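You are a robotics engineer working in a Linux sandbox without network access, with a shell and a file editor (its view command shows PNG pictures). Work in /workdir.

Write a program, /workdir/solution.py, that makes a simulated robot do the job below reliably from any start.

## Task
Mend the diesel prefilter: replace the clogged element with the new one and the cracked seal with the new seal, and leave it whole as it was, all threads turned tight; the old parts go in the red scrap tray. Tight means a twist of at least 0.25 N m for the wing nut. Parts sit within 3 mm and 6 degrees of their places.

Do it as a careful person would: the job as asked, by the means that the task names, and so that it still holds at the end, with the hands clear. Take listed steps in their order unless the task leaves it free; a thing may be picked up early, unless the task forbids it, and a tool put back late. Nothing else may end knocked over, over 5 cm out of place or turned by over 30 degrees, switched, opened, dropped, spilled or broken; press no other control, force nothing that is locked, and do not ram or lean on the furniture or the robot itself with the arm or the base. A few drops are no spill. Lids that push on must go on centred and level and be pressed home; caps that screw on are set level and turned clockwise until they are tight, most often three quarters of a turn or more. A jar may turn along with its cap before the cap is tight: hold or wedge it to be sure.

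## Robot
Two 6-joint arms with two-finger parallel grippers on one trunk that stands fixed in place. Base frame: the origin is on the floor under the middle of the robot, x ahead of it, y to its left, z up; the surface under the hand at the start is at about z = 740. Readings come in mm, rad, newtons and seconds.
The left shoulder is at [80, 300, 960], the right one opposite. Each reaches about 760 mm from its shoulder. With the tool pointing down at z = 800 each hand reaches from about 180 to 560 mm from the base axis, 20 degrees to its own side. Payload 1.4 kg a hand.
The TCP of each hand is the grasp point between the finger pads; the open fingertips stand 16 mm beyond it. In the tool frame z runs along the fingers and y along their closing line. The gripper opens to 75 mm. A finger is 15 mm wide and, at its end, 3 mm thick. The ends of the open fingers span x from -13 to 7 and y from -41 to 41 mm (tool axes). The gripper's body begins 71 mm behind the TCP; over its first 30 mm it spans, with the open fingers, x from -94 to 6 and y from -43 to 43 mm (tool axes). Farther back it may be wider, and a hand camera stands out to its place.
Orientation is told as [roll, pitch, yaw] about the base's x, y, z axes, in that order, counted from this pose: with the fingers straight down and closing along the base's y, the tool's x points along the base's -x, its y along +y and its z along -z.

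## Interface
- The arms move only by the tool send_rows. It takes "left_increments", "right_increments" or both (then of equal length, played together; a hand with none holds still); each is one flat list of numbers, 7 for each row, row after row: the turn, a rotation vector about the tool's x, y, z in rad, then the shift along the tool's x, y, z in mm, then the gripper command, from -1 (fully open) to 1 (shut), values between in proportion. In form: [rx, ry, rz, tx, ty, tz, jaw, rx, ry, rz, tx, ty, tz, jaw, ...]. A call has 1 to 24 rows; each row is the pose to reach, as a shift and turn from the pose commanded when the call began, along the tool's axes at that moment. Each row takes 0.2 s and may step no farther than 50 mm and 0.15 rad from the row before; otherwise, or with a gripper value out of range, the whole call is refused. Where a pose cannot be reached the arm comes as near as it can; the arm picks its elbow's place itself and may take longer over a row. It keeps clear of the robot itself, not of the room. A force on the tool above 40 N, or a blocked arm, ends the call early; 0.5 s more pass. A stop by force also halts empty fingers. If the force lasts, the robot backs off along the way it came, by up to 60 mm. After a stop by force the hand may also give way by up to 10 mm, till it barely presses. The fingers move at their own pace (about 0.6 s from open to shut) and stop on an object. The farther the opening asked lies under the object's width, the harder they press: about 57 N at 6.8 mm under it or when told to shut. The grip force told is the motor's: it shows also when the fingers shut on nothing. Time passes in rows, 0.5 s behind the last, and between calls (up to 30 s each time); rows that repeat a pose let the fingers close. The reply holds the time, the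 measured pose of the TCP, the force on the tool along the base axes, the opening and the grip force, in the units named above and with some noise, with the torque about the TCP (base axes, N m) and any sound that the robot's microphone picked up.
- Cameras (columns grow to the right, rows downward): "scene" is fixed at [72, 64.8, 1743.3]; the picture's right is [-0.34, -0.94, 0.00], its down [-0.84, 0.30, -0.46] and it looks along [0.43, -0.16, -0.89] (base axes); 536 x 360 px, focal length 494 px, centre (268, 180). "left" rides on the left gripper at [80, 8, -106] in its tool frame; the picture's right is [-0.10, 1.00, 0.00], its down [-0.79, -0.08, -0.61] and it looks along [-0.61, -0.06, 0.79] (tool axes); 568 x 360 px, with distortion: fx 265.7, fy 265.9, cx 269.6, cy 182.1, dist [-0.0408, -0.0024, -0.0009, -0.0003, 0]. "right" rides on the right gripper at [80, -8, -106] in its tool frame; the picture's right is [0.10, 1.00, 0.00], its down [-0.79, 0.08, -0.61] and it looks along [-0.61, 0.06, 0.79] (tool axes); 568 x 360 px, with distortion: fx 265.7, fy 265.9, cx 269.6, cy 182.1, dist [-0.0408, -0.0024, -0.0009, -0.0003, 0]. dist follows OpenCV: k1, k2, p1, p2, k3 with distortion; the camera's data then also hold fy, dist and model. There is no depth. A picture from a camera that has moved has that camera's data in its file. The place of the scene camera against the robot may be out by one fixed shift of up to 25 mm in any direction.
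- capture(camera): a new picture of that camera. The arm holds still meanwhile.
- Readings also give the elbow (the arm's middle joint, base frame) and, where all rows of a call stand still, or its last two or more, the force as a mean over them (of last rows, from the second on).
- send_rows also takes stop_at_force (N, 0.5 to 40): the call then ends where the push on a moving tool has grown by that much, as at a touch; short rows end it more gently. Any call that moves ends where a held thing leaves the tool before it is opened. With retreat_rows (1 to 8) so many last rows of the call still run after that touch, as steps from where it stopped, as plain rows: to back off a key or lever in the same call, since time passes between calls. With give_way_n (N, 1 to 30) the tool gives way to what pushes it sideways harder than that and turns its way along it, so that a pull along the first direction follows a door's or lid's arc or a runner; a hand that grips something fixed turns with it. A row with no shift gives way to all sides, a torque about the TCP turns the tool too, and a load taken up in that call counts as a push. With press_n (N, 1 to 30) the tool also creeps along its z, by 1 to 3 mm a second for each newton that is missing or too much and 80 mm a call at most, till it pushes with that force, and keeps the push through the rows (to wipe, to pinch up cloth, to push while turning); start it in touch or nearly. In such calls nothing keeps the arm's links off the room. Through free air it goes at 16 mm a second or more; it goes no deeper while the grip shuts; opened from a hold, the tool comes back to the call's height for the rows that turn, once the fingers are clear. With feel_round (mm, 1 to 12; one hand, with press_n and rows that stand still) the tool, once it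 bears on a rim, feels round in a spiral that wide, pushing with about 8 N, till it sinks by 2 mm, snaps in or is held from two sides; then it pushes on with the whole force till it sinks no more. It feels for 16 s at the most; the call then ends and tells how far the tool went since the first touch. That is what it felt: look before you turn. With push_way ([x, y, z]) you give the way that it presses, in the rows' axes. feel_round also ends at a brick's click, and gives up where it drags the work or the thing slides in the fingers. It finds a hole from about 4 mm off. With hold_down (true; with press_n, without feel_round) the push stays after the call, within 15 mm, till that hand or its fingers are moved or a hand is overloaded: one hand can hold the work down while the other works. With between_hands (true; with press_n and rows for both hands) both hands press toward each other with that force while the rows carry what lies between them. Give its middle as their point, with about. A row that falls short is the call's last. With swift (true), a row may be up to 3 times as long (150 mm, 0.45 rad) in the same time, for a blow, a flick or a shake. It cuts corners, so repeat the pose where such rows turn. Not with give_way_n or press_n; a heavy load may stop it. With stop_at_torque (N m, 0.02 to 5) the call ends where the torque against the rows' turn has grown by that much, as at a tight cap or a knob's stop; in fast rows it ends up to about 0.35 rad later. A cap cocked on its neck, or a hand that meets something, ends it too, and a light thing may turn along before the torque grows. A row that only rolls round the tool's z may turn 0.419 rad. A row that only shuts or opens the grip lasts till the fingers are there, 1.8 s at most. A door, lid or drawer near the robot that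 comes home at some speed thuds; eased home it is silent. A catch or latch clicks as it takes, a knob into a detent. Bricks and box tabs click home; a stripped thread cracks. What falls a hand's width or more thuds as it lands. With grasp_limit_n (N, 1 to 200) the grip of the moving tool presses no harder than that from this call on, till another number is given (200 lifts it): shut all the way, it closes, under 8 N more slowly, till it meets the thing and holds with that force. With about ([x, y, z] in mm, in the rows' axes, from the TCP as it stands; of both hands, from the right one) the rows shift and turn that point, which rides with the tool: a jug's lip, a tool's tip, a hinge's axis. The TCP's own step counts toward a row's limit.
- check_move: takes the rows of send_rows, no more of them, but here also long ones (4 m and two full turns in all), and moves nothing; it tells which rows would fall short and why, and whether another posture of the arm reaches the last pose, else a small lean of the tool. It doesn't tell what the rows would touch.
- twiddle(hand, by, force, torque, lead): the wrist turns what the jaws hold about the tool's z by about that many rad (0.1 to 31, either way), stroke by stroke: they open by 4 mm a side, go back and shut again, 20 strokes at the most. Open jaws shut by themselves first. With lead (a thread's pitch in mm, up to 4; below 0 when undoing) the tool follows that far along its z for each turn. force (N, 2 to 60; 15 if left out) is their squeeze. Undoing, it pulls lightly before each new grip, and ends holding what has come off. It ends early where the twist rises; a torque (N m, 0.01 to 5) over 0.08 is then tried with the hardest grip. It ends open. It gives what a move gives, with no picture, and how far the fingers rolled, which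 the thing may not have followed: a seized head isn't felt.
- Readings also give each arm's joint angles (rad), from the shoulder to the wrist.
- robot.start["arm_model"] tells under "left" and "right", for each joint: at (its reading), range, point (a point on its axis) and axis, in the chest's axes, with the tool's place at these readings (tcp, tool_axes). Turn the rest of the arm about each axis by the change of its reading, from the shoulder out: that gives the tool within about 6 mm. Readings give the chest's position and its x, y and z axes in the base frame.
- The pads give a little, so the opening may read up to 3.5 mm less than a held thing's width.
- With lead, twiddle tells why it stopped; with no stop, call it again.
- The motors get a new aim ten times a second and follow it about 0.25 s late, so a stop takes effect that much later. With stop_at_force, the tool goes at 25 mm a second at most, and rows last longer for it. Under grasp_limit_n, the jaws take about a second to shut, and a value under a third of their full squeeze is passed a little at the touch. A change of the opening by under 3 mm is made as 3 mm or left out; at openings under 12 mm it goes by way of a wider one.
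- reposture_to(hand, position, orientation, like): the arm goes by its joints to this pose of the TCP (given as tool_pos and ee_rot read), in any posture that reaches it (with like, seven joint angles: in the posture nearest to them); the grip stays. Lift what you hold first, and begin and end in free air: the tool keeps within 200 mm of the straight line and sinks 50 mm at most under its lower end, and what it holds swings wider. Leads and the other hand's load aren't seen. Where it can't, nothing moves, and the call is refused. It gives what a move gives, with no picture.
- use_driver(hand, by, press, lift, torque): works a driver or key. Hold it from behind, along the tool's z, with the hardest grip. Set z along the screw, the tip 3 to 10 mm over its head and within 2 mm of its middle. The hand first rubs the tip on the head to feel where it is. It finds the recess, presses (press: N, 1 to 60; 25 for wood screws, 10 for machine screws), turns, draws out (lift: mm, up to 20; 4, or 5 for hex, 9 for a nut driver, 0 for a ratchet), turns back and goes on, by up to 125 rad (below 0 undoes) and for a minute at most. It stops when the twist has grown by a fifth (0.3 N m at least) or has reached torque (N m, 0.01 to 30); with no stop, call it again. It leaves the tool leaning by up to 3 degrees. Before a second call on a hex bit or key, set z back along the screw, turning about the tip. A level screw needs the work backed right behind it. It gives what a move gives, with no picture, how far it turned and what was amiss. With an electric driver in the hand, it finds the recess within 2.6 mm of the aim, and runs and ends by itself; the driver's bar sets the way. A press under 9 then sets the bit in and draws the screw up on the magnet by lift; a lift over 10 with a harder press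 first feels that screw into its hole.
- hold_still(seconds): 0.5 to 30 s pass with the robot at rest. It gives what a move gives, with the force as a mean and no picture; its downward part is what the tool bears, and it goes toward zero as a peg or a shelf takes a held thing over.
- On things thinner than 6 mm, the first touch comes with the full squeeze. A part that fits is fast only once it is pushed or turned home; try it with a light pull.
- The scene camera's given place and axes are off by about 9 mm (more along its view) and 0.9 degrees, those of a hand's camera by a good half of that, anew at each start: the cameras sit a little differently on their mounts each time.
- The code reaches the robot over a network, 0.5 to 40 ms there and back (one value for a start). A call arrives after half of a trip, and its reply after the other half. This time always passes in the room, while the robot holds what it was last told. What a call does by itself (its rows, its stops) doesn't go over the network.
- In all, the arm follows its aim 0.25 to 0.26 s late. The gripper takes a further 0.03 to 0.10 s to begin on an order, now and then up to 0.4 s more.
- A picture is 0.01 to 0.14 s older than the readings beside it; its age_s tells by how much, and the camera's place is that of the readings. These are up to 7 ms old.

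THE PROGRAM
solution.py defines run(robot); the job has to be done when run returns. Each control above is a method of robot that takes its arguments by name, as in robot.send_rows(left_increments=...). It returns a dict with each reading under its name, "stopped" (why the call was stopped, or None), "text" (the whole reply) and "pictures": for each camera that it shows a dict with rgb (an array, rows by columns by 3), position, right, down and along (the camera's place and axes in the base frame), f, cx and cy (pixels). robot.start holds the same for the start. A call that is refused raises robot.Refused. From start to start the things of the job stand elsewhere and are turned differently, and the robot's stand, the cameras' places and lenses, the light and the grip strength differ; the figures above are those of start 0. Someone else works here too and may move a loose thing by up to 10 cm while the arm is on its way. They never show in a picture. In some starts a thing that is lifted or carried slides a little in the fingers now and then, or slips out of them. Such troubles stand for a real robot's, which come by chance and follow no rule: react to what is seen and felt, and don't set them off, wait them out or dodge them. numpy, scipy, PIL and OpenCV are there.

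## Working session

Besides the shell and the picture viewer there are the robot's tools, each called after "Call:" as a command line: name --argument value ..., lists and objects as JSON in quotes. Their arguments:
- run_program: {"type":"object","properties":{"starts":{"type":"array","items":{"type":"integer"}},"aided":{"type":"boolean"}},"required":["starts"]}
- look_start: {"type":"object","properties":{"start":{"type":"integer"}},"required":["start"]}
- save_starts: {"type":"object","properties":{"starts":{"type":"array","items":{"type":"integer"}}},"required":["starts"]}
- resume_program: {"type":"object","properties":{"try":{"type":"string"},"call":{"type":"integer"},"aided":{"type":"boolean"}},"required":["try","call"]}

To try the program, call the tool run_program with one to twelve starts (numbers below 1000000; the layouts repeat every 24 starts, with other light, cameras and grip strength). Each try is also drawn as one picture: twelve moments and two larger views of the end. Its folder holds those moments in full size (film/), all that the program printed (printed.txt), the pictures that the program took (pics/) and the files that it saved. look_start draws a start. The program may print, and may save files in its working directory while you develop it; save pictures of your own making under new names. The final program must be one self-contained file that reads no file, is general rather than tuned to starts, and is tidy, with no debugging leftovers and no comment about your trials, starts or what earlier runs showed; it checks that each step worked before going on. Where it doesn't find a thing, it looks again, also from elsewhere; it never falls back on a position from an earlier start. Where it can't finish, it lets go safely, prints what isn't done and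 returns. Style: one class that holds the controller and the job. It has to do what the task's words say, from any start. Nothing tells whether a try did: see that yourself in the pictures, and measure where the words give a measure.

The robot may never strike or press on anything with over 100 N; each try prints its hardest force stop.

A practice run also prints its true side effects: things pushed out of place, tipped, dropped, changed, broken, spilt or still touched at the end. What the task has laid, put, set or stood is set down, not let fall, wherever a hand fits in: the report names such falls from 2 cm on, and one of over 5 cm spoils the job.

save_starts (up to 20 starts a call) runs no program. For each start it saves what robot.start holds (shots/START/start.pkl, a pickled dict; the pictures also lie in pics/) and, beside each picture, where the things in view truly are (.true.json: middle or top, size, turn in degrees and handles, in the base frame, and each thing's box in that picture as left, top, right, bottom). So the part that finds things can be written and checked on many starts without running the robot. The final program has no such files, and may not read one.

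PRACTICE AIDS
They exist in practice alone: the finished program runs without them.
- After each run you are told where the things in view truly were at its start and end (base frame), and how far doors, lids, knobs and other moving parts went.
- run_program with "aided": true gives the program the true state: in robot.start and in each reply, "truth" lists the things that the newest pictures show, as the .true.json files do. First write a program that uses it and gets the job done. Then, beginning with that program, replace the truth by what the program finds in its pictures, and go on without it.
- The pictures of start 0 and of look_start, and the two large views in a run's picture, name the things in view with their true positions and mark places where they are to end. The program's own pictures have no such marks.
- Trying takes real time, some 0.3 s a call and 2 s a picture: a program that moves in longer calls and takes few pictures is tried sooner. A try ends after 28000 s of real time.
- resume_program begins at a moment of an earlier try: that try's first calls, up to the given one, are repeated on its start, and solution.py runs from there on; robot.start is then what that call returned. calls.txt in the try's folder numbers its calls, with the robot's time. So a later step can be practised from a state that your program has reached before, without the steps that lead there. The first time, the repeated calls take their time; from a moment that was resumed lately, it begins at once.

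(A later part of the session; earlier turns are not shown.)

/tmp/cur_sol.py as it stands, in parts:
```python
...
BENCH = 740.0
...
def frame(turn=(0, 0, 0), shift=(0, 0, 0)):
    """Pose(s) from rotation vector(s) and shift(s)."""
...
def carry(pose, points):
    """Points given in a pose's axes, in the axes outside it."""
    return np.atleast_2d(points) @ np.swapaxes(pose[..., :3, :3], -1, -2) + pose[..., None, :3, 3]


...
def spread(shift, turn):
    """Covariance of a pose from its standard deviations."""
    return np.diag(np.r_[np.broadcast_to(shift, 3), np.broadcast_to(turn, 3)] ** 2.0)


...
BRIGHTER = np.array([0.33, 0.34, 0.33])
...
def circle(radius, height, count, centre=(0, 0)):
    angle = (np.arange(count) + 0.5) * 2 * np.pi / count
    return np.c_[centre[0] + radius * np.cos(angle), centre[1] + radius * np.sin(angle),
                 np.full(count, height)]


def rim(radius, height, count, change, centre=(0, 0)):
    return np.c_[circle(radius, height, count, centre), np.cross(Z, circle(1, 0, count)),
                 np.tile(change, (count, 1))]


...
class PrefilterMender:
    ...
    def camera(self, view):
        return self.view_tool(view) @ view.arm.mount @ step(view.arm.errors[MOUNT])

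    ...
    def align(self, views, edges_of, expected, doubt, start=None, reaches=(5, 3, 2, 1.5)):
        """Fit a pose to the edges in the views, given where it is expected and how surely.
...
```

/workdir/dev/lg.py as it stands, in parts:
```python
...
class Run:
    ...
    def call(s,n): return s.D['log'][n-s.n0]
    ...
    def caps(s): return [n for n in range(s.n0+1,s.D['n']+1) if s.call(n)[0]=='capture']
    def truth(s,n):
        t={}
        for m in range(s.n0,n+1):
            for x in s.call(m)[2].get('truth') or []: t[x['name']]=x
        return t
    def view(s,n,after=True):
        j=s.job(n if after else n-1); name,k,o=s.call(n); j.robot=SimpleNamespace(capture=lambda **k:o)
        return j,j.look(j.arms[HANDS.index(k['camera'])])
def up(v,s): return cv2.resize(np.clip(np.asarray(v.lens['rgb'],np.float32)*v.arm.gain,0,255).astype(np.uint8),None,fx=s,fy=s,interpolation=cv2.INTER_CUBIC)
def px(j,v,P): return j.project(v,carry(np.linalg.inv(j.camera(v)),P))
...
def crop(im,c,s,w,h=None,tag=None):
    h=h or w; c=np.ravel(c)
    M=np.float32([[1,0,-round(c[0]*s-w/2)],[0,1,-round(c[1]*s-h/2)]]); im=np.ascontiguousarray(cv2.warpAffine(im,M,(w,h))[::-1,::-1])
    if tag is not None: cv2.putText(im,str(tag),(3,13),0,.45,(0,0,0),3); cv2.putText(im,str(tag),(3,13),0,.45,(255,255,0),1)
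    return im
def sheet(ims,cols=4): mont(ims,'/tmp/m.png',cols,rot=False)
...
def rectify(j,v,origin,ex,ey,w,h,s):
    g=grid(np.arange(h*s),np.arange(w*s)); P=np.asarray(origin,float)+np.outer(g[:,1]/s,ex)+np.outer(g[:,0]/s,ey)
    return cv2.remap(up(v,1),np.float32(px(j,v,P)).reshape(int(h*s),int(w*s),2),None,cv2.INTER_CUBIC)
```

Call:
run_program --starts '[96,97,98,99,100,101,102,103,104,105,106,107]' --aided true

```text
start 96: the program ran to its end; ended at 87 s after 67 calls; force stops 0; side effects: none; picture: runs/037_start96/film.png
truly, at the start (base frame, mm): new seal middle [472.0, -271.0, 755.0], turned -96.0 degrees; new element middle [381.0, -235.0, 770.0], turned 101.0 degrees; filter bowl middle [500.0, -150.0, 842.0], turned -90.0 degrees; wing nut middle [500.0, -150.0, 899.0], turned -90.0 degrees; clogged element middle [500.0, -150.0, 833.0], turned -90.0 degrees; cracked seal middle [500.0, -150.0, 793.0], turned -90.0 degrees; scrap top [500.0, 120.0, 744.0], turned -90.0 degrees; seal rest middle [472.0, -271.0, 746.0], turned -96.0 degrees; red scrap tray middle [500.0, 120.0, 755.0], turned -90.0 degrees; leaflet middle [735.0, -116.0, 873.0], turned -79.0 degrees
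truly, at the end (base frame, mm): new seal middle [472.0, -271.0, 755.0], turned -96.0 degrees; new element middle [381.0, -235.0, 770.0], turned 101.0 degrees; element collar middle [500.0, -150.0, 872.0], turned -90.0 degrees; filter bowl middle [500.0, -150.0, 842.0], turned -90.0 degrees; wing nut middle [500.0, -150.0, 899.0], turned -90.0 degrees; clogged element middle [500.0, -150.0, 833.0], turned -90.0 degrees; cracked seal middle [500.0, -150.0, 793.0], turned -90.0 degrees; scrap top [500.0, 120.0, 744.0], turned -90.0 degrees; seal rest middle [472.0, -271.0, 746.0], turned -96.0 degrees
right fingers 1 [ 1.89 -2.51  5.74] head 0.73 [ 524.   -127.45  739.13] times 0.4 0.4
left fingers 1 [  1.7    0.56 -11.24] head 0.40 [ 490.5  -176.04  735.82] times 0.2 0.3
True
False
2.4 left 0 FAILED
left 0 FAILED
left 1.0 FAILED
2.5

start 97: the program ran to its end; ended at 95 s after 73 calls; force stops 0; side effects: none; picture: runs/037_start97/film.png
truly, at the start (base frame, mm): new seal middle [419.0, -300.0, 755.0], turned -125.0 degrees; new element middle [442.0, -158.0, 770.0], turned 75.0 degrees; filter bowl middle [400.0, -50.0, 842.0], turned -90.0 degrees; wing nut middle [400.0, -50.0, 899.0], turned -90.0 degrees; clogged element middle [400.0, -50.0, 833.0], turned -90.0 degrees; cracked seal middle [400.0, -50.0, 793.0], turned -90.0 degrees; scrap top [400.0, 220.0, 744.0], turned -90.0 degrees; seal rest middle [419.0, -300.0, 746.0], turned -125.0 degrees; red scrap tray middle [400.0, 220.0, 755.0], turned -90.0 degrees; leaflet middle [666.0, -55.0, 873.0], turned -91.0 degrees
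truly, at the end (base frame, mm): new seal middle [419.0, -300.0, 755.0], turned -125.0 degrees; new element middle [442.0, -158.0, 770.0], turned 75.0 degrees; filter bowl middle [400.0, -50.0, 842.0], turned -90.0 degrees; wing nut middle [400.0, -50.0, 899.0], turned -90.0 degrees; clogged element middle [400.0, -50.0, 833.0], turned -90.0 degrees; cracked seal middle [400.0, -50.0, 793.0], turned -90.0 degrees; scrap top [400.0, 220.0, 744.0], turned -90.0 degrees; seal rest middle [419.0, -300.0, 746.0], turned -125.0 degrees; red scrap tray middle [400.0, 220.0, 755.0], turned -90.0 degrees
right fingers 1 [  0.45   2.28 -12.61] head 0.59 [402.71 -28.19 734.24] times 0.2 0.4
left fingers 1 [-1.07 -2.92 13.62] head 0.13 [417.48 326.42 739.55] times 0.2 0.5
True
True
2.2 1.9

start 98: the program ran to its end; ended at 95 s after 73 calls; force stops 0; side effects: none; picture: runs/037_start98/film.png
truly, at the start (base frame, mm): new seal middle [486.0, -179.0, 755.0], turned -99.0 degrees; new element middle [475.0, 150.0, 770.0], turned -39.0 degrees; element collar middle [450.0, 50.0, 872.0], turned -90.0 degrees; filter bowl middle [450.0, 50.0, 842.0], turned -90.0 degrees; wing nut middle [450.0, 50.0, 899.0], turned -90.0 degrees; clogged element middle [450.0, 50.0, 833.0], turned -90.0 degrees; cracked seal middle [450.0, 50.0, 793.0], turned -90.0 degrees; scrap top [450.0, 320.0, 744.0], turned -90.0 degrees; red scrap tray middle [450.0, 320.0, 755.0], turned -90.0 degrees; seal rest middle [486.0, -179.0, 746.0], turned -99.0 degrees; leaflet middle [675.0, 84.0, 873.0], turned -102.0 degrees
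truly, at the end (base frame, mm): new seal middle [486.0, -179.0, 755.0], turned -99.0 degrees; new element middle [475.0, 150.0, 770.0], turned -39.0 degrees; filter bowl middle [450.0, 50.0, 842.0], turned -90.0 degrees; wing nut middle [450.0, 50.0, 899.0], turned -90.0 degrees; clogged element middle [450.0, 50.0, 833.0], turned -90.0 degrees; cracked seal middle [450.0, 50.0, 793.0], turned -90.0 degrees; scrap top [450.0, 320.0, 744.0], turned -90.0 degrees; red scrap tray middle [450.0, 320.0, 755.0], turned -90.0 degrees; seal rest middle [486.0, -179.0, 746.0], turned -99.0 degrees
right fingers 1 [ 3.38  2.24 -7.24] head 0.56 [439.99  43.3  730.05] times 0.2 0.4
left fingers 1 [ 1.95  2.45 -8.  ] head 0.45 [456.97  41.02 727.71] times 0.2 0.3
True
True
1.3 2.4

start 99: the program ran to its end; ended at 93 s after 73 calls; force stops 0; side effects: none; picture: runs/037_start99/film.png
truly, at the start (base frame, mm): new seal middle [270.0, -262.0, 755.0], turned -112.0 degrees; new element middle [286.0, -176.0, 770.0], turned 70.0 degrees; element collar middle [400.0, -100.0, 872.0], turned -90.0 degrees; filter bowl middle [400.0, -100.0, 842.0], turned -90.0 degrees; wing nut middle [400.0, -100.0, 899.0], turned -90.0 degrees; clogged element middle [400.0, -100.0, 833.0], turned -90.0 degrees; cracked seal middle [400.0, -100.0, 793.0], turned -90.0 degrees; scrap top [400.0, 170.0, 744.0], turned -90.0 degrees; red scrap tray middle [400.0, 170.0, 755.0], turned -90.0 degrees; seal rest middle [270.0, -262.0, 746.0], turned -112.0 degrees; leaflet middle [652.0, -167.0, 873.0], turned -74.0 degrees
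truly, at the end (base frame, mm): new seal middle [270.0, -262.0, 755.0], turned -112.0 degrees; new element middle [286.0, -176.0, 770.0], turned 70.0 degrees; element collar middle [400.0, -100.0, 872.0], turned -90.0 degrees; filter bowl middle [400.0, -100.0, 842.0], turned -90.0 degrees; wing nut middle [400.0, -100.0, 899.0], turned -90.0 degrees; clogged element middle [400.0, -100.0, 833.0], turned -90.0 degrees; cracked seal middle [400.0, -100.0, 793.0], turned -90.0 degrees; scrap top [400.0, 170.0, 744.0], turned -90.0 degrees; seal rest middle [270.0, -262.0, 746.0], turned -112.0 degrees; red scrap tray middle [400.0, 170.0, 755.0], turned -90.0 degrees
right fingers 1 [ 0.94 -3.93 -6.06] head 0.70 [424.49 -87.78 728.83] times 0.2 0.4
left fingers 1 [ 2.88  0.79 -0.42] head 0.41 [ 401.85 -101.72  740.17] times 0.2 0.4
True
True
2.2 2.1

start 100: the program ran to its end; ended at 93 s after 73 calls; force stops 0; side effects: none; picture: runs/037_start100/film.png
truly, at the start (base frame, mm): new seal middle [246.0, -221.0, 755.0], turned -63.0 degrees; new element middle [356.0, -201.0, 770.0], turned -28.0 degrees; element collar middle [400.0, -100.0, 872.0], turned -90.0 degrees; filter bowl middle [400.0, -100.0, 842.0], turned -90.0 degrees; wing nut middle [400.0, -100.0, 899.0], turned -90.0 degrees; clogged element middle [400.0, -100.0, 833.0], turned -90.0 degrees; cracked seal middle [400.0, -100.0, 793.0], turned -90.0 degrees; scrap top [400.0, 170.0, 744.0], turned -90.0 degrees; red scrap tray middle [400.0, 170.0, 755.0], turned -90.0 degrees; seal rest middle [246.0, -221.0, 746.0], turned -63.0 degrees; leaflet middle [689.0, 24.0, 873.0], turned -98.0 degrees
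truly, at the end (base frame, mm): new seal middle [246.0, -221.0, 755.0], turned -63.0 degrees; new element middle [356.0, -201.0, 770.0], turned -28.0 degrees; element collar middle [400.0, -100.0, 872.0], turned -90.0 degrees; filter bowl middle [400.0, -100.0, 842.0], turned -90.0 degrees; wing nut middle [400.0, -100.0, 899.0], turned -90.0 degrees; clogged element middle [400.0, -100.0, 833.0], turned -90.0 degrees; cracked seal middle [400.0, -100.0, 793.0], turned -90.0 degrees; scrap top [400.0, 170.0, 744.0], turned -90.0 degrees; seal rest middle [246.0, -221.0, 746.0], turned -63.0 degrees; red scrap tray middle [400.0, 170.0, 755.0], turned -90.0 degrees
right fingers 1 [ 4.94 -7.03  1.68] head 0.33 [ 327.17 -169.11  740.29] times 0.2 0.5
left fingers 1 [-2.84 -2.03  7.78] head 0.45 [ 422.11 -112.42  743.47] times 0.2 0.4
True
True
2.1 1.4

start 101: the program ran to its end; ended at 94 s after 73 calls; force stops 0; side effects: none; picture: runs/037_start101/film.png
truly, at the start (base frame, mm): new seal middle [394.0, -293.0, 755.0], turned -56.0 degrees; new element middle [473.0, -279.0, 770.0], turned -89.0 degrees; element collar middle [450.0, -150.0, 872.0], turned -90.0 degrees; filter bowl middle [450.0, -150.0, 842.0], turned -90.0 degrees; wing nut middle [450.0, -150.0, 899.0], turned -90.0 degrees; clogged element middle [450.0, -150.0, 833.0], turned -90.0 degrees; cracked seal middle [450.0, -150.0, 793.0], turned -90.0 degrees; scrap top [450.0, 120.0, 744.0], turned -90.0 degrees; seal rest middle [394.0, -293.0, 746.0], turned -56.0 degrees; red scrap tray middle [450.0, 120.0, 755.0], turned -90.0 degrees; leaflet middle [647.0, -279.0, 873.0], turned -82.0 degrees
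truly, at the end (base frame, mm): new seal middle [394.0, -293.0, 755.0], turned -56.0 degrees; new element middle [473.0, -279.0, 770.0], turned -89.0 degrees; element collar middle [450.0, -150.0, 872.0], turned -90.0 degrees; filter bowl middle [450.0, -150.0, 842.0], turned -90.0 degrees; wing nut middle [450.0, -150.0, 899.0], turned -90.0 degrees; clogged element middle [450.0, -150.0, 833.0], turned -90.0 degrees; cracked seal middle [450.0, -150.0, 793.0], turned -90.0 degrees; scrap top [450.0, 120.0, 744.0], turned -90.0 degrees; seal rest middle [394.0, -293.0, 746.0], turned -56.0 degrees; red scrap tray middle [450.0, 120.0, 755.0], turned -90.0 degrees
right fingers 1 [-2.95 -0.05 -4.57] head 0.79 [ 468.06 -132.05  730.32] times 0.2 0.4
left fingers 1 [-4.02  3.98  3.67] head 0.43 [ 445.07 -155.25  744.03] times 0.2 0.4
True
True
1.2 1.3

start 102: the program ran to its end; ended at 97 s after 76 calls; force stops 0; side effects: none; picture: runs/037_start102/film.png
truly, at the start (base frame, mm): new seal middle [303.0, -242.0, 755.0], turned -121.0 degrees; new element middle [426.0, -324.0, 770.0], turned 15.0 degrees; element collar middle [400.0, -150.0, 872.0], turned -90.0 degrees; filter bowl middle [400.0, -150.0, 842.0], turned -90.0 degrees; wing nut middle [400.0, -150.0, 899.0], turned -90.0 degrees; clogged element middle [400.0, -150.0, 833.0], turned -90.0 degrees; cracked seal middle [400.0, -150.0, 793.0], turned -90.0 degrees; scrap top [400.0, 120.0, 744.0], turned -90.0 degrees; seal rest middle [303.0, -242.0, 746.0], turned -121.0 degrees; red scrap tray middle [400.0, 120.0, 755.0], turned -90.0 degrees; leaflet middle [677.0, -70.0, 873.0], turned -93.0 degrees
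truly, at the end (base frame, mm): new seal middle [303.0, -242.0, 755.0], turned -121.0 degrees; new element middle [426.0, -324.0, 770.0], turned 15.0 degrees; element collar middle [400.0, -150.0, 872.0], turned -90.0 degrees; filter bowl middle [400.0, -150.0, 842.0], turned -90.0 degrees; wing nut middle [400.0, -150.0, 899.0], turned -90.0 degrees; clogged element middle [400.0, -150.0, 833.0], turned -90.0 degrees; cracked seal middle [400.0, -150.0, 793.0], turned -90.0 degrees; scrap top [400.0, 120.0, 744.0], turned -90.0 degrees; seal rest middle [303.0, -242.0, 746.0], turned -121.0 degrees; red scrap tray middle [400.0, 120.0, 755.0], turned -90.0 degrees
right fingers 1 [ 0.83 -1.53  8.27] head 0.76 [ 438.04 -139.92  739.97] times 0.4 0.5
left fingers 1 [ 2.43  1.06 -1.89] head 0.44 [ 415.67 -167.03  747.37] times 0.2 0.5
True
True
2.9 1.8

start 103: the program ran to its end; ended at 93 s after 73 calls; force stops 0; side effects: none; picture: runs/037_start103/film.png
truly, at the start (base frame, mm): new seal middle [263.0, -232.0, 755.0], turned -75.0 degrees; new element middle [537.0, -311.0, 770.0], turned 70.0 degrees; element collar middle [450.0, -150.0, 872.0], turned -90.0 degrees; filter bowl middle [450.0, -150.0, 842.0], turned -90.0 degrees; wing nut middle [450.0, -150.0, 899.0], turned -90.0 degrees; clogged element middle [450.0, -150.0, 833.0], turned -90.0 degrees; cracked seal middle [450.0, -150.0, 793.0], turned -90.0 degrees; scrap top [450.0, 120.0, 744.0], turned -90.0 degrees; seal rest middle [263.0, -232.0, 746.0], turned -75.0 degrees; red scrap tray middle [450.0, 120.0, 755.0], turned -90.0 degrees; leaflet middle [721.0, -115.0, 873.0], turned -91.0 degrees
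truly, at the end (base frame, mm): new seal middle [263.0, -232.0, 755.0], turned -75.0 degrees; new element middle [537.0, -311.0, 770.0], turned 70.0 degrees; element collar middle [450.0, -150.0, 872.0], turned -90.0 degrees; filter bowl middle [450.0, -150.0, 842.0], turned -90.0 degrees; wing nut middle [450.0, -150.0, 899.0], turned -90.0 degrees; clogged element middle [450.0, -150.0, 833.0], turned -90.0 degrees; cracked seal middle [450.0, -150.0, 793.0], turned -90.0 degrees; scrap top [450.0, 120.0, 744.0], turned -90.0 degrees; seal rest middle [263.0, -232.0, 746.0], turned -75.0 degrees; red scrap tray middle [450.0, 120.0, 755.0], turned -90.0 degrees
right fingers 1 [0.44 1.35 6.98] head 0.81 [ 473.02 -130.11  732.89] times 0.2 0.5
left fingers 1 [  2.2   -1.36 -13.12] head 0.42 [ 455.35 -148.85  732.12] times 0.3 0.4
True
True
1.5 1.9

start 104: the program ran to its end; ended at 94 s after 73 calls; force stops 0; side effects: none; picture: runs/037_start104/film.png
truly, at the start (base frame, mm): new seal middle [288.0, -197.0, 755.0], turned -93.0 degrees; new element middle [544.0, -343.0, 770.0], turned -120.0 degrees; element collar middle [450.0, -50.0, 872.0], turned -90.0 degrees; filter bowl middle [450.0, -50.0, 842.0], turned -90.0 degrees; wing nut middle [450.0, -50.0, 899.0], turned -90.0 degrees; clogged element middle [450.0, -50.0, 833.0], turned -90.0 degrees; cracked seal middle [450.0, -50.0, 793.0], turned -90.0 degrees; scrap top [450.0, 220.0, 744.0], turned -90.0 degrees; red scrap tray middle [450.0, 220.0, 755.0], turned -90.0 degrees; seal rest middle [288.0, -197.0, 746.0], turned -93.0 degrees; leaflet middle [744.0, 29.0, 873.0], turned -100.0 degrees
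truly, at the end (base frame, mm): new seal middle [288.0, -197.0, 755.0], turned -93.0 degrees; new element middle [544.0, -343.0, 770.0], turned -120.0 degrees; element collar middle [450.0, -50.0, 872.0], turned -90.0 degrees; filter bowl middle [450.0, -50.0, 842.0], turned -90.0 degrees; wing nut middle [450.0, -50.0, 899.0], turned -90.0 degrees; clogged element middle [450.0, -50.0, 833.0], turned -90.0 degrees; cracked seal middle [450.0, -50.0, 793.0], turned -90.0 degrees; scrap top [450.0, 220.0, 744.0], turned -90.0 degrees; seal rest middle [288.0, -197.0, 746.0], turned -93.0 degrees; red scrap tray middle [450.0, 220.0, 755.0], turned -90.0 degrees
right fingers 1 [ 0.2  -0.56  8.09] head 0.67 [458.35 -45.77 728.51] times 0.2 0.4
left fingers 1 [ 5.93 -3.   -3.95] head 0.11 [ 486.24 -363.83  740.66] times 0.2 0.4
True
True
1.2 1.6

start 105: the program ran to its end; ended at 94 s after 73 calls; force stops 0; side effects: none; picture: runs/037_start105/film.png
truly, at the start (base frame, mm): new element middle [321.0, -71.0, 770.0], turned 42.0 degrees; element collar middle [450.0, -50.0, 872.0], turned -90.0 degrees; filter bowl middle [450.0, -50.0, 842.0], turned -90.0 degrees; wing nut middle [450.0, -50.0, 899.0], turned -90.0 degrees; clogged element middle [450.0, -50.0, 833.0], turned -90.0 degrees; cracked seal middle [450.0, -50.0, 793.0], turned -90.0 degrees; scrap top [450.0, 220.0, 744.0], turned -90.0 degrees; red scrap tray middle [450.0, 220.0, 755.0], turned -90.0 degrees; seal rest middle [272.0, -164.0, 746.0], turned -69.0 degrees; leaflet middle [698.0, 33.0, 873.0], turned -105.0 degrees
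truly, at the end (base frame, mm): new seal middle [272.0, -164.0, 755.0], turned -69.0 degrees; filter bowl middle [450.0, -50.0, 842.0], turned -90.0 degrees; wing nut middle [450.0, -50.0, 899.0], turned -90.0 degrees; clogged element middle [450.0, -50.0, 833.0], turned -90.0 degrees; cracked seal middle [450.0, -50.0, 793.0], turned -90.0 degrees; scrap top [450.0, 220.0, 744.0], turned -90.0 degrees; red scrap tray middle [450.0, 220.0, 755.0], turned -90.0 degrees; seal rest middle [272.0, -164.0, 746.0], turned -69.0 degrees
right fingers 1 [-1.23 -2.14  3.77] head 0.63 [460.45 -36.61 730.44] times 0.2 0.3
left fingers 1 [ 2.73  5.09 -2.32] head 0.12 [352.09 275.29 741.17] times 0.2 0.3
True
True
2.1 1.5

start 106: the program ran to its end; ended at 96 s after 73 calls; force stops 0; side effects: none; picture: runs/037_start106/film.png
truly, at the start (base frame, mm): new seal middle [266.0, -325.0, 755.0], turned -100.0 degrees; new element middle [440.0, -109.0, 770.0], turned -172.0 degrees; element collar middle [350.0, -150.0, 872.0], turned -90.0 degrees; filter bowl middle [350.0, -150.0, 842.0], turned -90.0 degrees; wing nut middle [350.0, -150.0, 899.0], turned -90.0 degrees; clogged element middle [350.0, -150.0, 833.0], turned -90.0 degrees; cracked seal middle [350.0, -150.0, 793.0], turned -90.0 degrees; scrap top [350.0, 120.0, 744.0], turned -90.0 degrees; seal rest middle [266.0, -325.0, 746.0], turned -100.0 degrees; red scrap tray middle [350.0, 120.0, 755.0], turned -90.0 degrees; leaflet middle [624.0, -110.0, 873.0], turned -97.0 degrees
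truly, at the end (base frame, mm): new seal middle [266.0, -325.0, 755.0], turned -100.0 degrees; new element middle [440.0, -109.0, 770.0], turned -172.0 degrees; element collar middle [350.0, -150.0, 872.0], turned -90.0 degrees; filter bowl middle [350.0, -150.0, 842.0], turned -90.0 degrees; wing nut middle [350.0, -150.0, 899.0], turned -90.0 degrees; clogged element middle [350.0, -150.0, 833.0], turned -90.0 degrees; cracked seal middle [350.0, -150.0, 793.0], turned -90.0 degrees; scrap top [350.0, 120.0, 744.0], turned -90.0 degrees; seal rest middle [266.0, -325.0, 746.0], turned -100.0 degrees; red scrap tray middle [350.0, 120.0, 755.0], turned -90.0 degrees
right fingers 1 [ 4.92 -1.06  3.06] head 0.66 [ 373.23 -143.59  726.95] times 0.2 0.6
left fingers 1 [ 2.99 -0.44 -1.49] head 0.31 [ 385.68 -144.15  741.74] times 0.2 0.4
True
True
2.3 1.6

start 107: the program ran to its end; ended at 95 s after 76 calls; force stops 0; side effects: none; picture: runs/037_start107/film.png
truly, at the start (base frame, mm): new seal middle [490.0, -374.0, 755.0], turned -72.0 degrees; new element middle [406.0, -264.0, 770.0], turned -155.0 degrees; filter bowl middle [500.0, -150.0, 842.0], turned -90.0 degrees; wing nut middle [500.0, -150.0, 899.0], turned -90.0 degrees; clogged element middle [500.0, -150.0, 833.0], turned -90.0 degrees; cracked seal middle [500.0, -150.0, 793.0], turned -90.0 degrees; scrap top [500.0, 120.0, 744.0], turned -90.0 degrees; seal rest middle [490.0, -374.0, 746.0], turned -72.0 degrees; red scrap tray middle [500.0, 120.0, 755.0], turned -90.0 degrees; leaflet middle [708.0, -65.0, 873.0], turned -99.0 degrees
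truly, at the end (base frame, mm): new seal middle [490.0, -374.0, 755.0], turned -72.0 degrees; new element middle [406.0, -264.0, 770.0], turned -155.0 degrees; element collar middle [500.0, -150.0, 872.0], turned -90.0 degrees; filter bowl middle [500.0, -150.0, 842.0], turned -90.0 degrees; wing nut middle [500.0, -150.0, 899.0], turned -90.0 degrees; clogged element middle [500.0, -150.0, 833.0], turned -90.0 degrees; cracked seal middle [500.0, -150.0, 793.0], turned -90.0 degrees; scrap top [500.0, 120.0, 744.0], turned -90.0 degrees; seal rest middle [490.0, -374.0, 746.0], turned -72.0 degrees
right fingers 1 [ 0.12 -0.25 -3.99] head 0.75 [ 534.07 -132.49  737.25] times 0.2 0.4
left fingers 1 [ 2.48  1.61 -3.15] head 0.13 [600.29  41.23 738.95] times 0.3 0.4
True
False
2.1 left 0 FAILED
left 0 FAILED
left 1.0 FAILED
2.7
```

```bash
cd /workdir; du -sh runs; df -h . | tail -1; free -g | head -2
```

```text
1.1G	runs
/dev/vda        252G  2.5G   79G   4% /
               total        used        free      shared  buff/cache   available
Mem:               3           0           3           0           0           3
```

Call:
run_program --starts '[108,109,110,111,113,115,117,118]' --aided true

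```text
start 108: the program ran to its end; ended at 94 s after 73 calls; force stops 0; side effects: none; picture: runs/038_start108/film.png
truly, at the start (base frame, mm): new seal middle [456.0, -384.0, 755.0], turned -124.0 degrees; new element middle [504.0, -156.0, 770.0], turned -99.0 degrees; element collar middle [400.0, -150.0, 872.0], turned -90.0 degrees; filter bowl middle [400.0, -150.0, 842.0], turned -90.0 degrees; wing nut middle [400.0, -150.0, 899.0], turned -90.0 degrees; clogged element middle [400.0, -150.0, 833.0], turned -90.0 degrees; cracked seal middle [400.0, -150.0, 793.0], turned -90.0 degrees; scrap top [400.0, 120.0, 744.0], turned -90.0 degrees; seal rest middle [456.0, -384.0, 746.0], turned -124.0 degrees; red scrap tray middle [400.0, 120.0, 755.0], turned -90.0 degrees; leaflet middle [683.0, -221.0, 873.0], turned -90.0 degrees
truly, at the end (base frame, mm): new seal middle [456.0, -384.0, 755.0], turned -124.0 degrees; new element middle [504.0, -156.0, 770.0], turned -99.0 degrees; element collar middle [400.0, -150.0, 872.0], turned -90.0 degrees; filter bowl middle [400.0, -150.0, 842.0], turned -90.0 degrees; wing nut middle [400.0, -150.0, 899.0], turned -90.0 degrees; clogged element middle [400.0, -150.0, 833.0], turned -90.0 degrees; cracked seal middle [400.0, -150.0, 793.0], turned -90.0 degrees; scrap top [400.0, 120.0, 744.0], turned -90.0 degrees; seal rest middle [456.0, -384.0, 746.0], turned -124.0 degrees; red scrap tray middle [400.0, 120.0, 755.0], turned -90.0 degrees
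right fingers 1 [-0.01  2.61 -2.95] head 0.72 [ 404.21 -130.86  727.22] times 0.3 0.5
left fingers 1 [-4.18 -3.52 -4.13] head 0.30 [ 406.18 -139.88  742.91] times 0.4 0.3
True
False
2.5 left 0 FAILED
left 0 FAILED
1.1

start 109: the program ran to its end; ended at 97 s after 76 calls; force stops 0; side effects: none; picture: runs/038_start109/film.png
truly, at the start (base frame, mm): new seal middle [286.0, -172.0, 755.0], turned -57.0 degrees; new element middle [225.0, -47.0, 770.0], turned -166.0 degrees; filter bowl middle [400.0, 50.0, 842.0], turned -90.0 degrees; wing nut middle [400.0, 50.0, 899.0], turned -90.0 degrees; clogged element middle [400.0, 50.0, 833.0], turned -90.0 degrees; cracked seal middle [400.0, 50.0, 793.0], turned -90.0 degrees; scrap top [400.0, 320.0, 744.0], turned -90.0 degrees; red scrap tray middle [400.0, 320.0, 755.0], turned -90.0 degrees; seal rest middle [286.0, -172.0, 746.0], turned -57.0 degrees; leaflet middle [597.0, 75.0, 873.0], turned -84.0 degrees
truly, at the end (base frame, mm): new seal middle [286.0, -172.0, 755.0], turned -57.0 degrees; new element middle [225.0, -47.0, 770.0], turned -166.0 degrees; filter bowl middle [400.0, 50.0, 842.0], turned -90.0 degrees; wing nut middle [400.0, 50.0, 899.0], turned -90.0 degrees; clogged element middle [400.0, 50.0, 833.0], turned -90.0 degrees; cracked seal middle [400.0, 50.0, 793.0], turned -90.0 degrees; scrap top [400.0, 320.0, 744.0], turned -90.0 degrees; red scrap tray middle [400.0, 320.0, 755.0], turned -90.0 degrees; seal rest middle [286.0, -172.0, 746.0], turned -57.0 degrees
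right fingers 1 [-0.12  1.68  6.77] head 0.50 [422.74  88.62 742.56] times 0.2 0.3
left fingers 1 [-2.78  0.95 14.47] head 0.22 [338.7  143.21 735.03] times 0.3 0.3
True
True
2.9 2.4

start 110: the program ran to its end; ended at 96 s after 73 calls; force stops 0; side effects: none; picture: runs/038_start110/film.png
truly, at the start (base frame, mm): new seal middle [273.0, -70.0, 755.0], turned -122.0 degrees; new element middle [521.0, 61.0, 770.0], turned -180.0 degrees; element collar middle [450.0, 50.0, 872.0], turned -90.0 degrees; filter bowl middle [450.0, 50.0, 842.0], turned -90.0 degrees; wing nut middle [450.0, 50.0, 899.0], turned -90.0 degrees; clogged element middle [450.0, 50.0, 833.0], turned -90.0 degrees; cracked seal middle [450.0, 50.0, 793.0], turned -90.0 degrees; scrap top [450.0, 320.0, 744.0], turned -90.0 degrees; red scrap tray middle [450.0, 320.0, 755.0], turned -90.0 degrees; seal rest middle [273.0, -70.0, 746.0], turned -122.0 degrees; leaflet middle [720.0, 34.0, 873.0], turned -109.0 degrees
truly, at the end (base frame, mm): new seal middle [273.0, -70.0, 755.0], turned -122.0 degrees; new element middle [521.0, 61.0, 770.0], turned -180.0 degrees; filter bowl middle [450.0, 50.0, 842.0], turned -90.0 degrees; wing nut middle [450.0, 50.0, 899.0], turned -90.0 degrees; clogged element middle [450.0, 50.0, 833.0], turned -90.0 degrees; cracked seal middle [450.0, 50.0, 793.0], turned -90.0 degrees; scrap top [450.0, 320.0, 744.0], turned -90.0 degrees; red scrap tray middle [450.0, 320.0, 755.0], turned -90.0 degrees
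right fingers 1 [ 7.59  3.   -3.3 ] head 0.52 [468.42  66.04 735.8 ] times 0.3 0.5
left fingers 1 [ 3.47 -0.06 -9.84] head 0.51 [476.62  17.79 739.45] times 0.6 0.3
True
True
2.2 1.7

start 111: the program ran to its end; ended at 91 s after 72 calls; force stops 0; side effects: none; picture: runs/038_start111/film.png
truly, at the start (base frame, mm): new seal middle [350.0, -163.0, 755.0], turned -80.0 degrees; new element middle [306.0, -49.0, 770.0], turned -173.0 degrees; filter bowl middle [400.0, 50.0, 842.0], turned -90.0 degrees; wing nut middle [400.0, 50.0, 899.0], turned -90.0 degrees; clogged element middle [400.0, 50.0, 833.0], turned -90.0 degrees; cracked seal middle [400.0, 50.0, 793.0], turned -90.0 degrees; scrap top [400.0, 320.0, 744.0], turned -90.0 degrees; red scrap tray middle [400.0, 320.0, 755.0], turned -90.0 degrees; seal rest middle [350.0, -163.0, 746.0], turned -80.0 degrees; leaflet middle [673.0, 10.0, 873.0], turned -86.0 degrees
truly, at the end (base frame, mm): new seal middle [350.0, -163.0, 755.0], turned -80.0 degrees; new element middle [306.0, -49.0, 770.0], turned -173.0 degrees; filter bowl middle [400.0, 50.0, 842.0], turned -90.0 degrees; wing nut middle [400.0, 50.0, 899.0], turned -90.0 degrees; clogged element middle [400.0, 50.0, 833.0], turned -90.0 degrees; cracked seal middle [400.0, 50.0, 793.0], turned -90.0 degrees; scrap top [400.0, 320.0, 744.0], turned -90.0 degrees; red scrap tray middle [400.0, 320.0, 755.0], turned -90.0 degrees; seal rest middle [350.0, -163.0, 746.0], turned -80.0 degrees
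right fingers 1 [ 4.62 -0.96 -4.33] head 0.43 [387.39  46.66 718.31] times 0.2 0.4
left fingers 1 [-2.92  3.2  -5.36] head 0.47 [406.78  30.1  729.94] times 0.2 0.4
True
True
1.4 1.0

start 113: the program ran to its end; ended at 96 s after 76 calls; force stops 0; side effects: none; picture: runs/038_start113/film.png
truly, at the start (base frame, mm): new seal middle [458.0, -102.0, 755.0], turned -60.0 degrees; new element middle [476.0, -238.0, 770.0], turned 29.0 degrees; filter bowl middle [450.0, 50.0, 842.0], turned -90.0 degrees; wing nut middle [450.0, 50.0, 899.0], turned -90.0 degrees; clogged element middle [450.0, 50.0, 833.0], turned -90.0 degrees; cracked seal middle [450.0, 50.0, 793.0], turned -90.0 degrees; scrap top [450.0, 320.0, 744.0], turned -90.0 degrees; red scrap tray middle [450.0, 320.0, 755.0], turned -90.0 degrees; seal rest middle [458.0, -102.0, 746.0], turned -60.0 degrees; leaflet middle [672.0, 172.0, 873.0], turned -94.0 degrees
truly, at the end (base frame, mm): new seal middle [458.0, -102.0, 755.0], turned -60.0 degrees; new element middle [476.0, -238.0, 770.0], turned 29.0 degrees; filter bowl middle [450.0, 50.0, 842.0], turned -90.0 degrees; wing nut middle [450.0, 50.0, 899.0], turned -90.0 degrees; clogged element middle [450.0, 50.0, 833.0], turned -90.0 degrees; cracked seal middle [450.0, 50.0, 793.0], turned -90.0 degrees; scrap top [450.0, 320.0, 744.0], turned -90.0 degrees; red scrap tray middle [450.0, 320.0, 755.0], turned -90.0 degrees; seal rest middle [458.0, -102.0, 746.0], turned -60.0 degrees
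right fingers 1 [ 4.12  0.86 12.58] head 0.52 [455.25  75.62 733.19] times 0.2 0.4
left fingers 1 [1.21 6.05 8.25] head 0.60 [435.5   35.5  719.92] times 0.2 0.3
True
True
1.8 1.7

start 115: the program ran to its end; ended at 91 s after 73 calls; force stops 0; side effects: none; picture: runs/038_start115/film.png
truly, at the start (base frame, mm): new seal middle [260.0, -319.0, 755.0], turned -128.0 degrees; new element middle [434.0, -241.0, 770.0], turned -156.0 degrees; filter bowl middle [350.0, -100.0, 842.0], turned -90.0 degrees; wing nut middle [350.0, -100.0, 899.0], turned -90.0 degrees; clogged element middle [350.0, -100.0, 833.0], turned -90.0 degrees; cracked seal middle [350.0, -100.0, 793.0], turned -90.0 degrees; scrap top [350.0, 170.0, 744.0], turned -90.0 degrees; red scrap tray middle [350.0, 170.0, 755.0], turned -90.0 degrees; seal rest middle [260.0, -319.0, 746.0], turned -128.0 degrees; leaflet middle [625.0, -68.0, 873.0], turned -76.0 degrees
truly, at the end (base frame, mm): new seal middle [260.0, -319.0, 755.0], turned -128.0 degrees; new element middle [434.0, -241.0, 770.0], turned -156.0 degrees; element collar middle [350.0, -100.0, 872.0], turned -90.0 degrees; filter bowl middle [350.0, -100.0, 842.0], turned -90.0 degrees; wing nut middle [350.0, -100.0, 899.0], turned -90.0 degrees; clogged element middle [350.0, -100.0, 833.0], turned -90.0 degrees; cracked seal middle [350.0, -100.0, 793.0], turned -90.0 degrees; scrap top [350.0, 170.0, 744.0], turned -90.0 degrees; seal rest middle [260.0, -319.0, 746.0], turned -128.0 degrees; red scrap tray middle [350.0, 170.0, 755.0], turned -90.0 degrees
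right fingers 1 [ 4.19  1.57 -3.39] head 0.69 [375.16 -91.52 734.12] times 0.2 0.4
left fingers 1 [3.5  0.36 4.26] head 0.13 [389.34 306.14 739.48] times 0.5 0.6
True
True
2.2 1.3

start 117: the program ran to its end; ended at 95 s after 73 calls; force stops 0; side effects: none; picture: runs/038_start117/film.png
truly, at the start (base frame, mm): new seal middle [323.0, -180.0, 755.0], turned -51.0 degrees; new element middle [521.0, -103.0, 770.0], turned -171.0 degrees; filter bowl middle [450.0, -50.0, 842.0], turned -90.0 degrees; wing nut middle [450.0, -50.0, 899.0], turned -90.0 degrees; clogged element middle [450.0, -50.0, 833.0], turned -90.0 degrees; cracked seal middle [450.0, -50.0, 793.0], turned -90.0 degrees; scrap top [450.0, 220.0, 744.0], turned -90.0 degrees; red scrap tray middle [450.0, 220.0, 755.0], turned -90.0 degrees; seal rest middle [323.0, -180.0, 746.0], turned -51.0 degrees; leaflet middle [673.0, -9.0, 873.0], turned -87.0 degrees
truly, at the end (base frame, mm): new seal middle [323.0, -180.0, 755.0], turned -51.0 degrees; new element middle [521.0, -103.0, 770.0], turned -171.0 degrees; element collar middle [450.0, -50.0, 872.0], turned -90.0 degrees; filter bowl middle [450.0, -50.0, 842.0], turned -90.0 degrees; wing nut middle [450.0, -50.0, 899.0], turned -90.0 degrees; clogged element middle [450.0, -50.0, 833.0], turned -90.0 degrees; cracked seal middle [450.0, -50.0, 793.0], turned -90.0 degrees; scrap top [450.0, 220.0, 744.0], turned -90.0 degrees; red scrap tray middle [450.0, 220.0, 755.0], turned -90.0 degrees; seal rest middle [323.0, -180.0, 746.0], turned -51.0 degrees
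right fingers 1 [-6.69  4.79  7.48] head 0.56 [476.53 -22.54 735.96] times 0.2 0.3
left fingers 1 [-0.16  0.1  -8.79] head 0.46 [455.76 -58.31 731.17] times 0.2 0.4
True
True
2.4 1.3

start 118: the program ran to its end; ended at 94 s after 73 calls; force stops 0; side effects: none; picture: runs/038_start118/film.png
truly, at the start (base frame, mm): new seal middle [299.0, -80.0, 755.0], turned -85.0 degrees; new element middle [386.0, -62.0, 770.0], turned 20.0 degrees; filter bowl middle [400.0, 50.0, 842.0], turned -90.0 degrees; wing nut middle [400.0, 50.0, 899.0], turned -90.0 degrees; clogged element middle [400.0, 50.0, 833.0], turned -90.0 degrees; cracked seal middle [400.0, 50.0, 793.0], turned -90.0 degrees; scrap top [400.0, 320.0, 744.0], turned -90.0 degrees; red scrap tray middle [400.0, 320.0, 755.0], turned -90.0 degrees; seal rest middle [299.0, -80.0, 746.0], turned -85.0 degrees; leaflet middle [670.0, -60.0, 873.0], turned -81.0 degrees
truly, at the end (base frame, mm): new seal middle [299.0, -80.0, 755.0], turned -85.0 degrees; new element middle [386.0, -62.0, 770.0], turned 20.0 degrees; element collar middle [400.0, 50.0, 872.0], turned -90.0 degrees; filter bowl middle [400.0, 50.0, 842.0], turned -90.0 degrees; wing nut middle [400.0, 50.0, 899.0], turned -90.0 degrees; clogged element middle [400.0, 50.0, 833.0], turned -90.0 degrees; cracked seal middle [400.0, 50.0, 793.0], turned -90.0 degrees; scrap top [400.0, 320.0, 744.0], turned -90.0 degrees; red scrap tray middle [400.0, 320.0, 755.0], turned -90.0 degrees; seal rest middle [299.0, -80.0, 746.0], turned -85.0 degrees
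right fingers 1 [-0.11  2.66 -3.62] head 0.44 [399.11  98.06 747.33] times 0.2 0.5
left fingers 1 [-0.27  7.16  0.55] head 0.60 [425.08  38.86 734.51] times 0.4 0.3
True
True
2.7 2.3
```

```bash
cd /workdir; python3 - <<'E'
import sys; sys.path.insert(0,'dev')
from lg import *
ims=[]
for s in ('037_start100','037_start104','037_start107'):
    r=Run(s); c=r.caps(); print(c)
    for n in (c[0],c[1],c[-1]):
        j,v=r.view(n); ims.append(cv2.resize(up(v,1)[::-1,::-1],None,fx=.85,fy=.85,interpolation=cv2.INTER_AREA))
sheet(ims,3)
E
```

```text
[4, 8, 13, 16, 19, 22, 25, 28, 31, 35, 38, 41, 44, 47, 50, 53, 58, 60, 65, 69, 71]
[4, 8, 13, 16, 19, 22, 25, 28, 31, 35, 38, 41, 44, 47, 50, 53, 58, 60, 65, 69, 71]
[4, 8, 13, 16, 19, 22, 25, 28, 31, 35, 38, 41, 44, 47, 50, 53, 58, 60, 65, 67, 72, 74]
```

View /tmp/m.png

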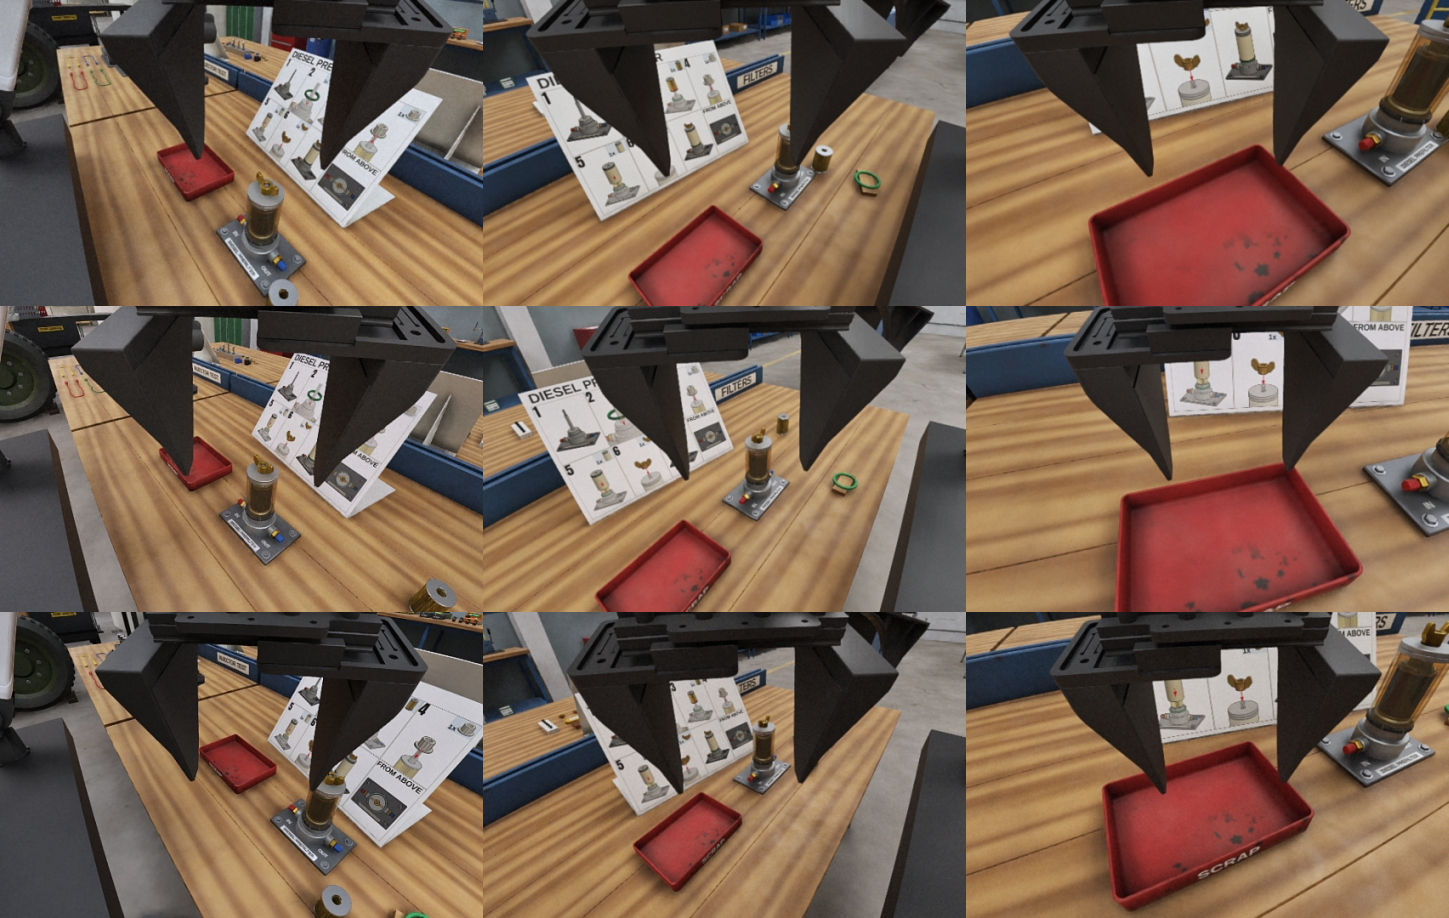

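```bash
cd /workdir; cat >> dev/lg.py <<'E'
TN={'new seal':'new seal','new element':'new element','collar':'element collar','bowl':'filter bowl','nut':'wing nut','old element':'clogged element','old seal':'cracked seal','rest':'seal rest','tray':'red scrap tray','leaflet':'leaflet'}
HT={'new seal':6,'old seal':6,'new element':60,'old element':60,'collar':19,'bowl':92,'nut':23,'rest':12,'tray':30,'leaflet':265}
def tpose(j,t,name,fc=None):
    t=t[TN[name]]; H=j.things['head']; c=np.round(H[:2,3]/50)*50 if fc is None else np.array(fc[:2])
    return H@frame(Z*np.radians(t['yaw']+90),[*(t['centre'][:2]-c),sum(t['foot_top_z'])/2-BENCH-HT[name]/2])
E
python3 - <<'E'
import sys; sys.path.insert(0,'dev')
from lg import *
ims=[]
for run,ns,name in [('011',(91,93,95),'nut'),('032',(388,),'nut'),('036',(453,),'nut'),('012',(141,143,145),'collar'),('033',(337,353),'collar'),('012',(174,),'old seal'),('021',(208,),'old seal'),('012',(169,),'old element'),('012',(152,),'old element'),('032',(307,),'new element')]:
    r=Run(run)
    for n in ns:
        n=min(r.caps(),key=lambda m:abs(m-n)+50*(r.call(m)[1]['camera']=='left'))
        j,v=r.view(n); P=tpose(j,r.truth(n),name); c=carry(P,[0,0,HT[name]/2]); d=np.linalg.norm(c-j.camera(v)[:3,3]); s=d/266*300/{'nut':60,'collar':55}.get(name,90)
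        ims.append(crop(up(v,s),px(j,v,c),s,300,tag=f'{run}/{n}'))
sheet(ims,5)
E
```

```text
(no output)
```

View /tmp/m.png

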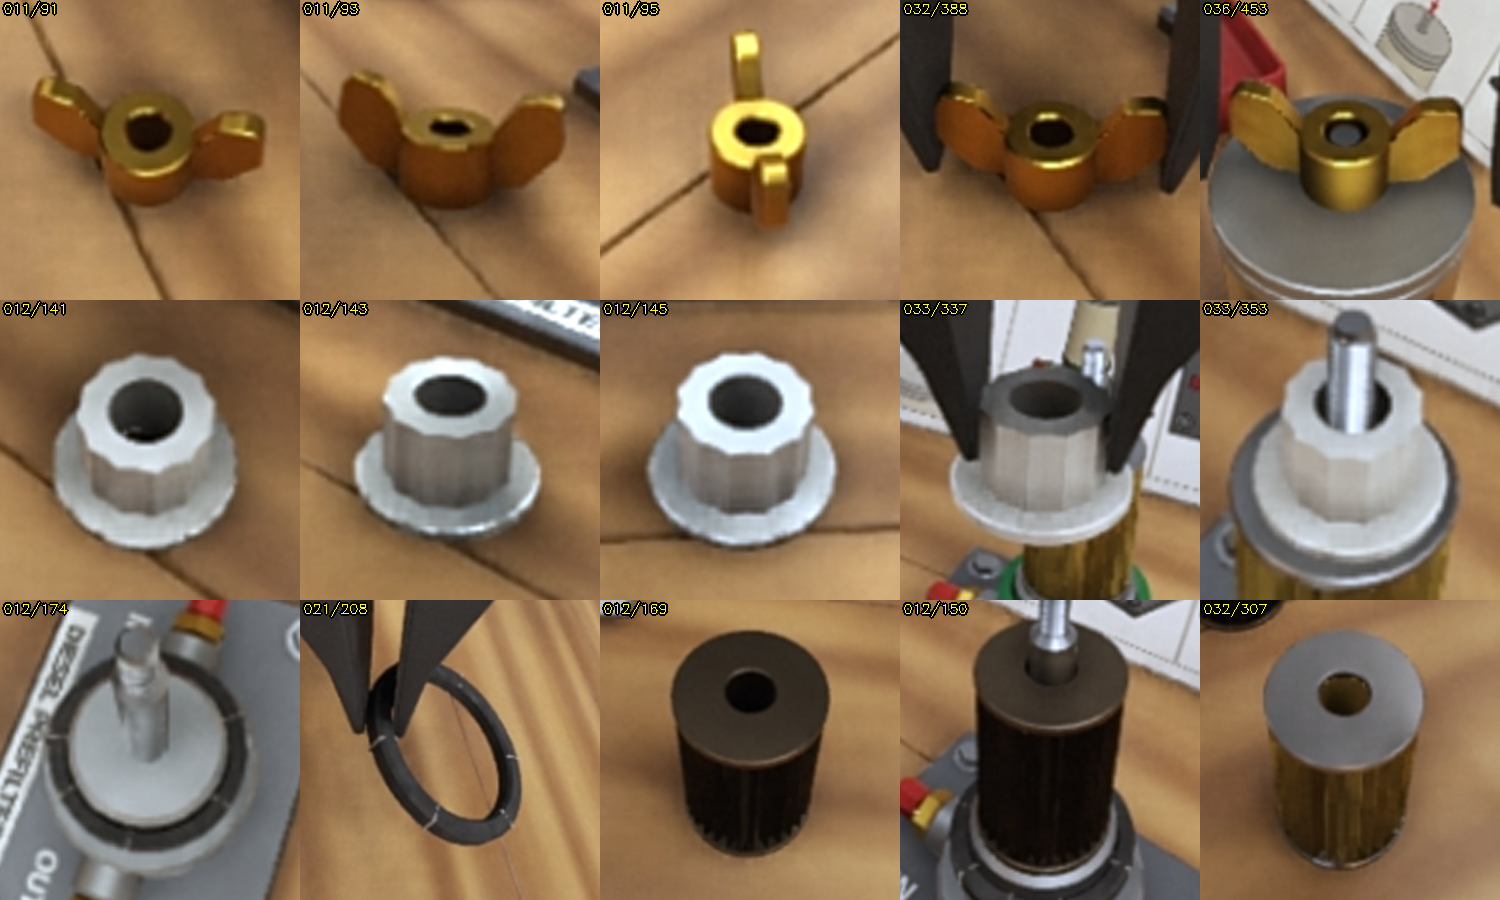

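```bash
cd /workdir; python3 - <<'E'
import sys; sys.path.insert(0,'dev')
from lg import *
ims=[];ims2=[]
for run,n in [('011',93),('032',388),('036',453)]:
    r=Run(run); j,v=r.view(n); P=tpose(j,r.truth(n),'nut')
    f=j.align([v],lambda *a: rim(4.6,14,24,BRIGHTER),P,spread((3,3,.01),1e-4)); P=f.pose
    eye=carry(np.linalg.inv(P),j.camera(v)[:3,3])[0]; sx=np.sign(eye[0]); print(eye)
    im=rectify(j,v,carry(P,[2.4*sx,-25,27])[0],P[:3,1],-P[:3,2],50,35,10)
    L=np.log(im+10.); im2=np.repeat(np.clip((L[...,0]*.5+L[...,1]*.5-L[...,2])*150,0,255).astype(np.uint8)[...,None],3,2)
    for I in (im,im2):
        for y in range(0,500,50):
            for z in range(20,350,50): cv2.circle(I,(y,z),2 if (z==270 or y==250) else 1,(0,255,255),-1)
    ims.append(im); ims2.append(im2)
sheet(ims+ims2,3)
E
```

```text
[164.49  28.26  91.86]
[100.09   8.67 110.18]
[100.35   9.85 109.69]
```

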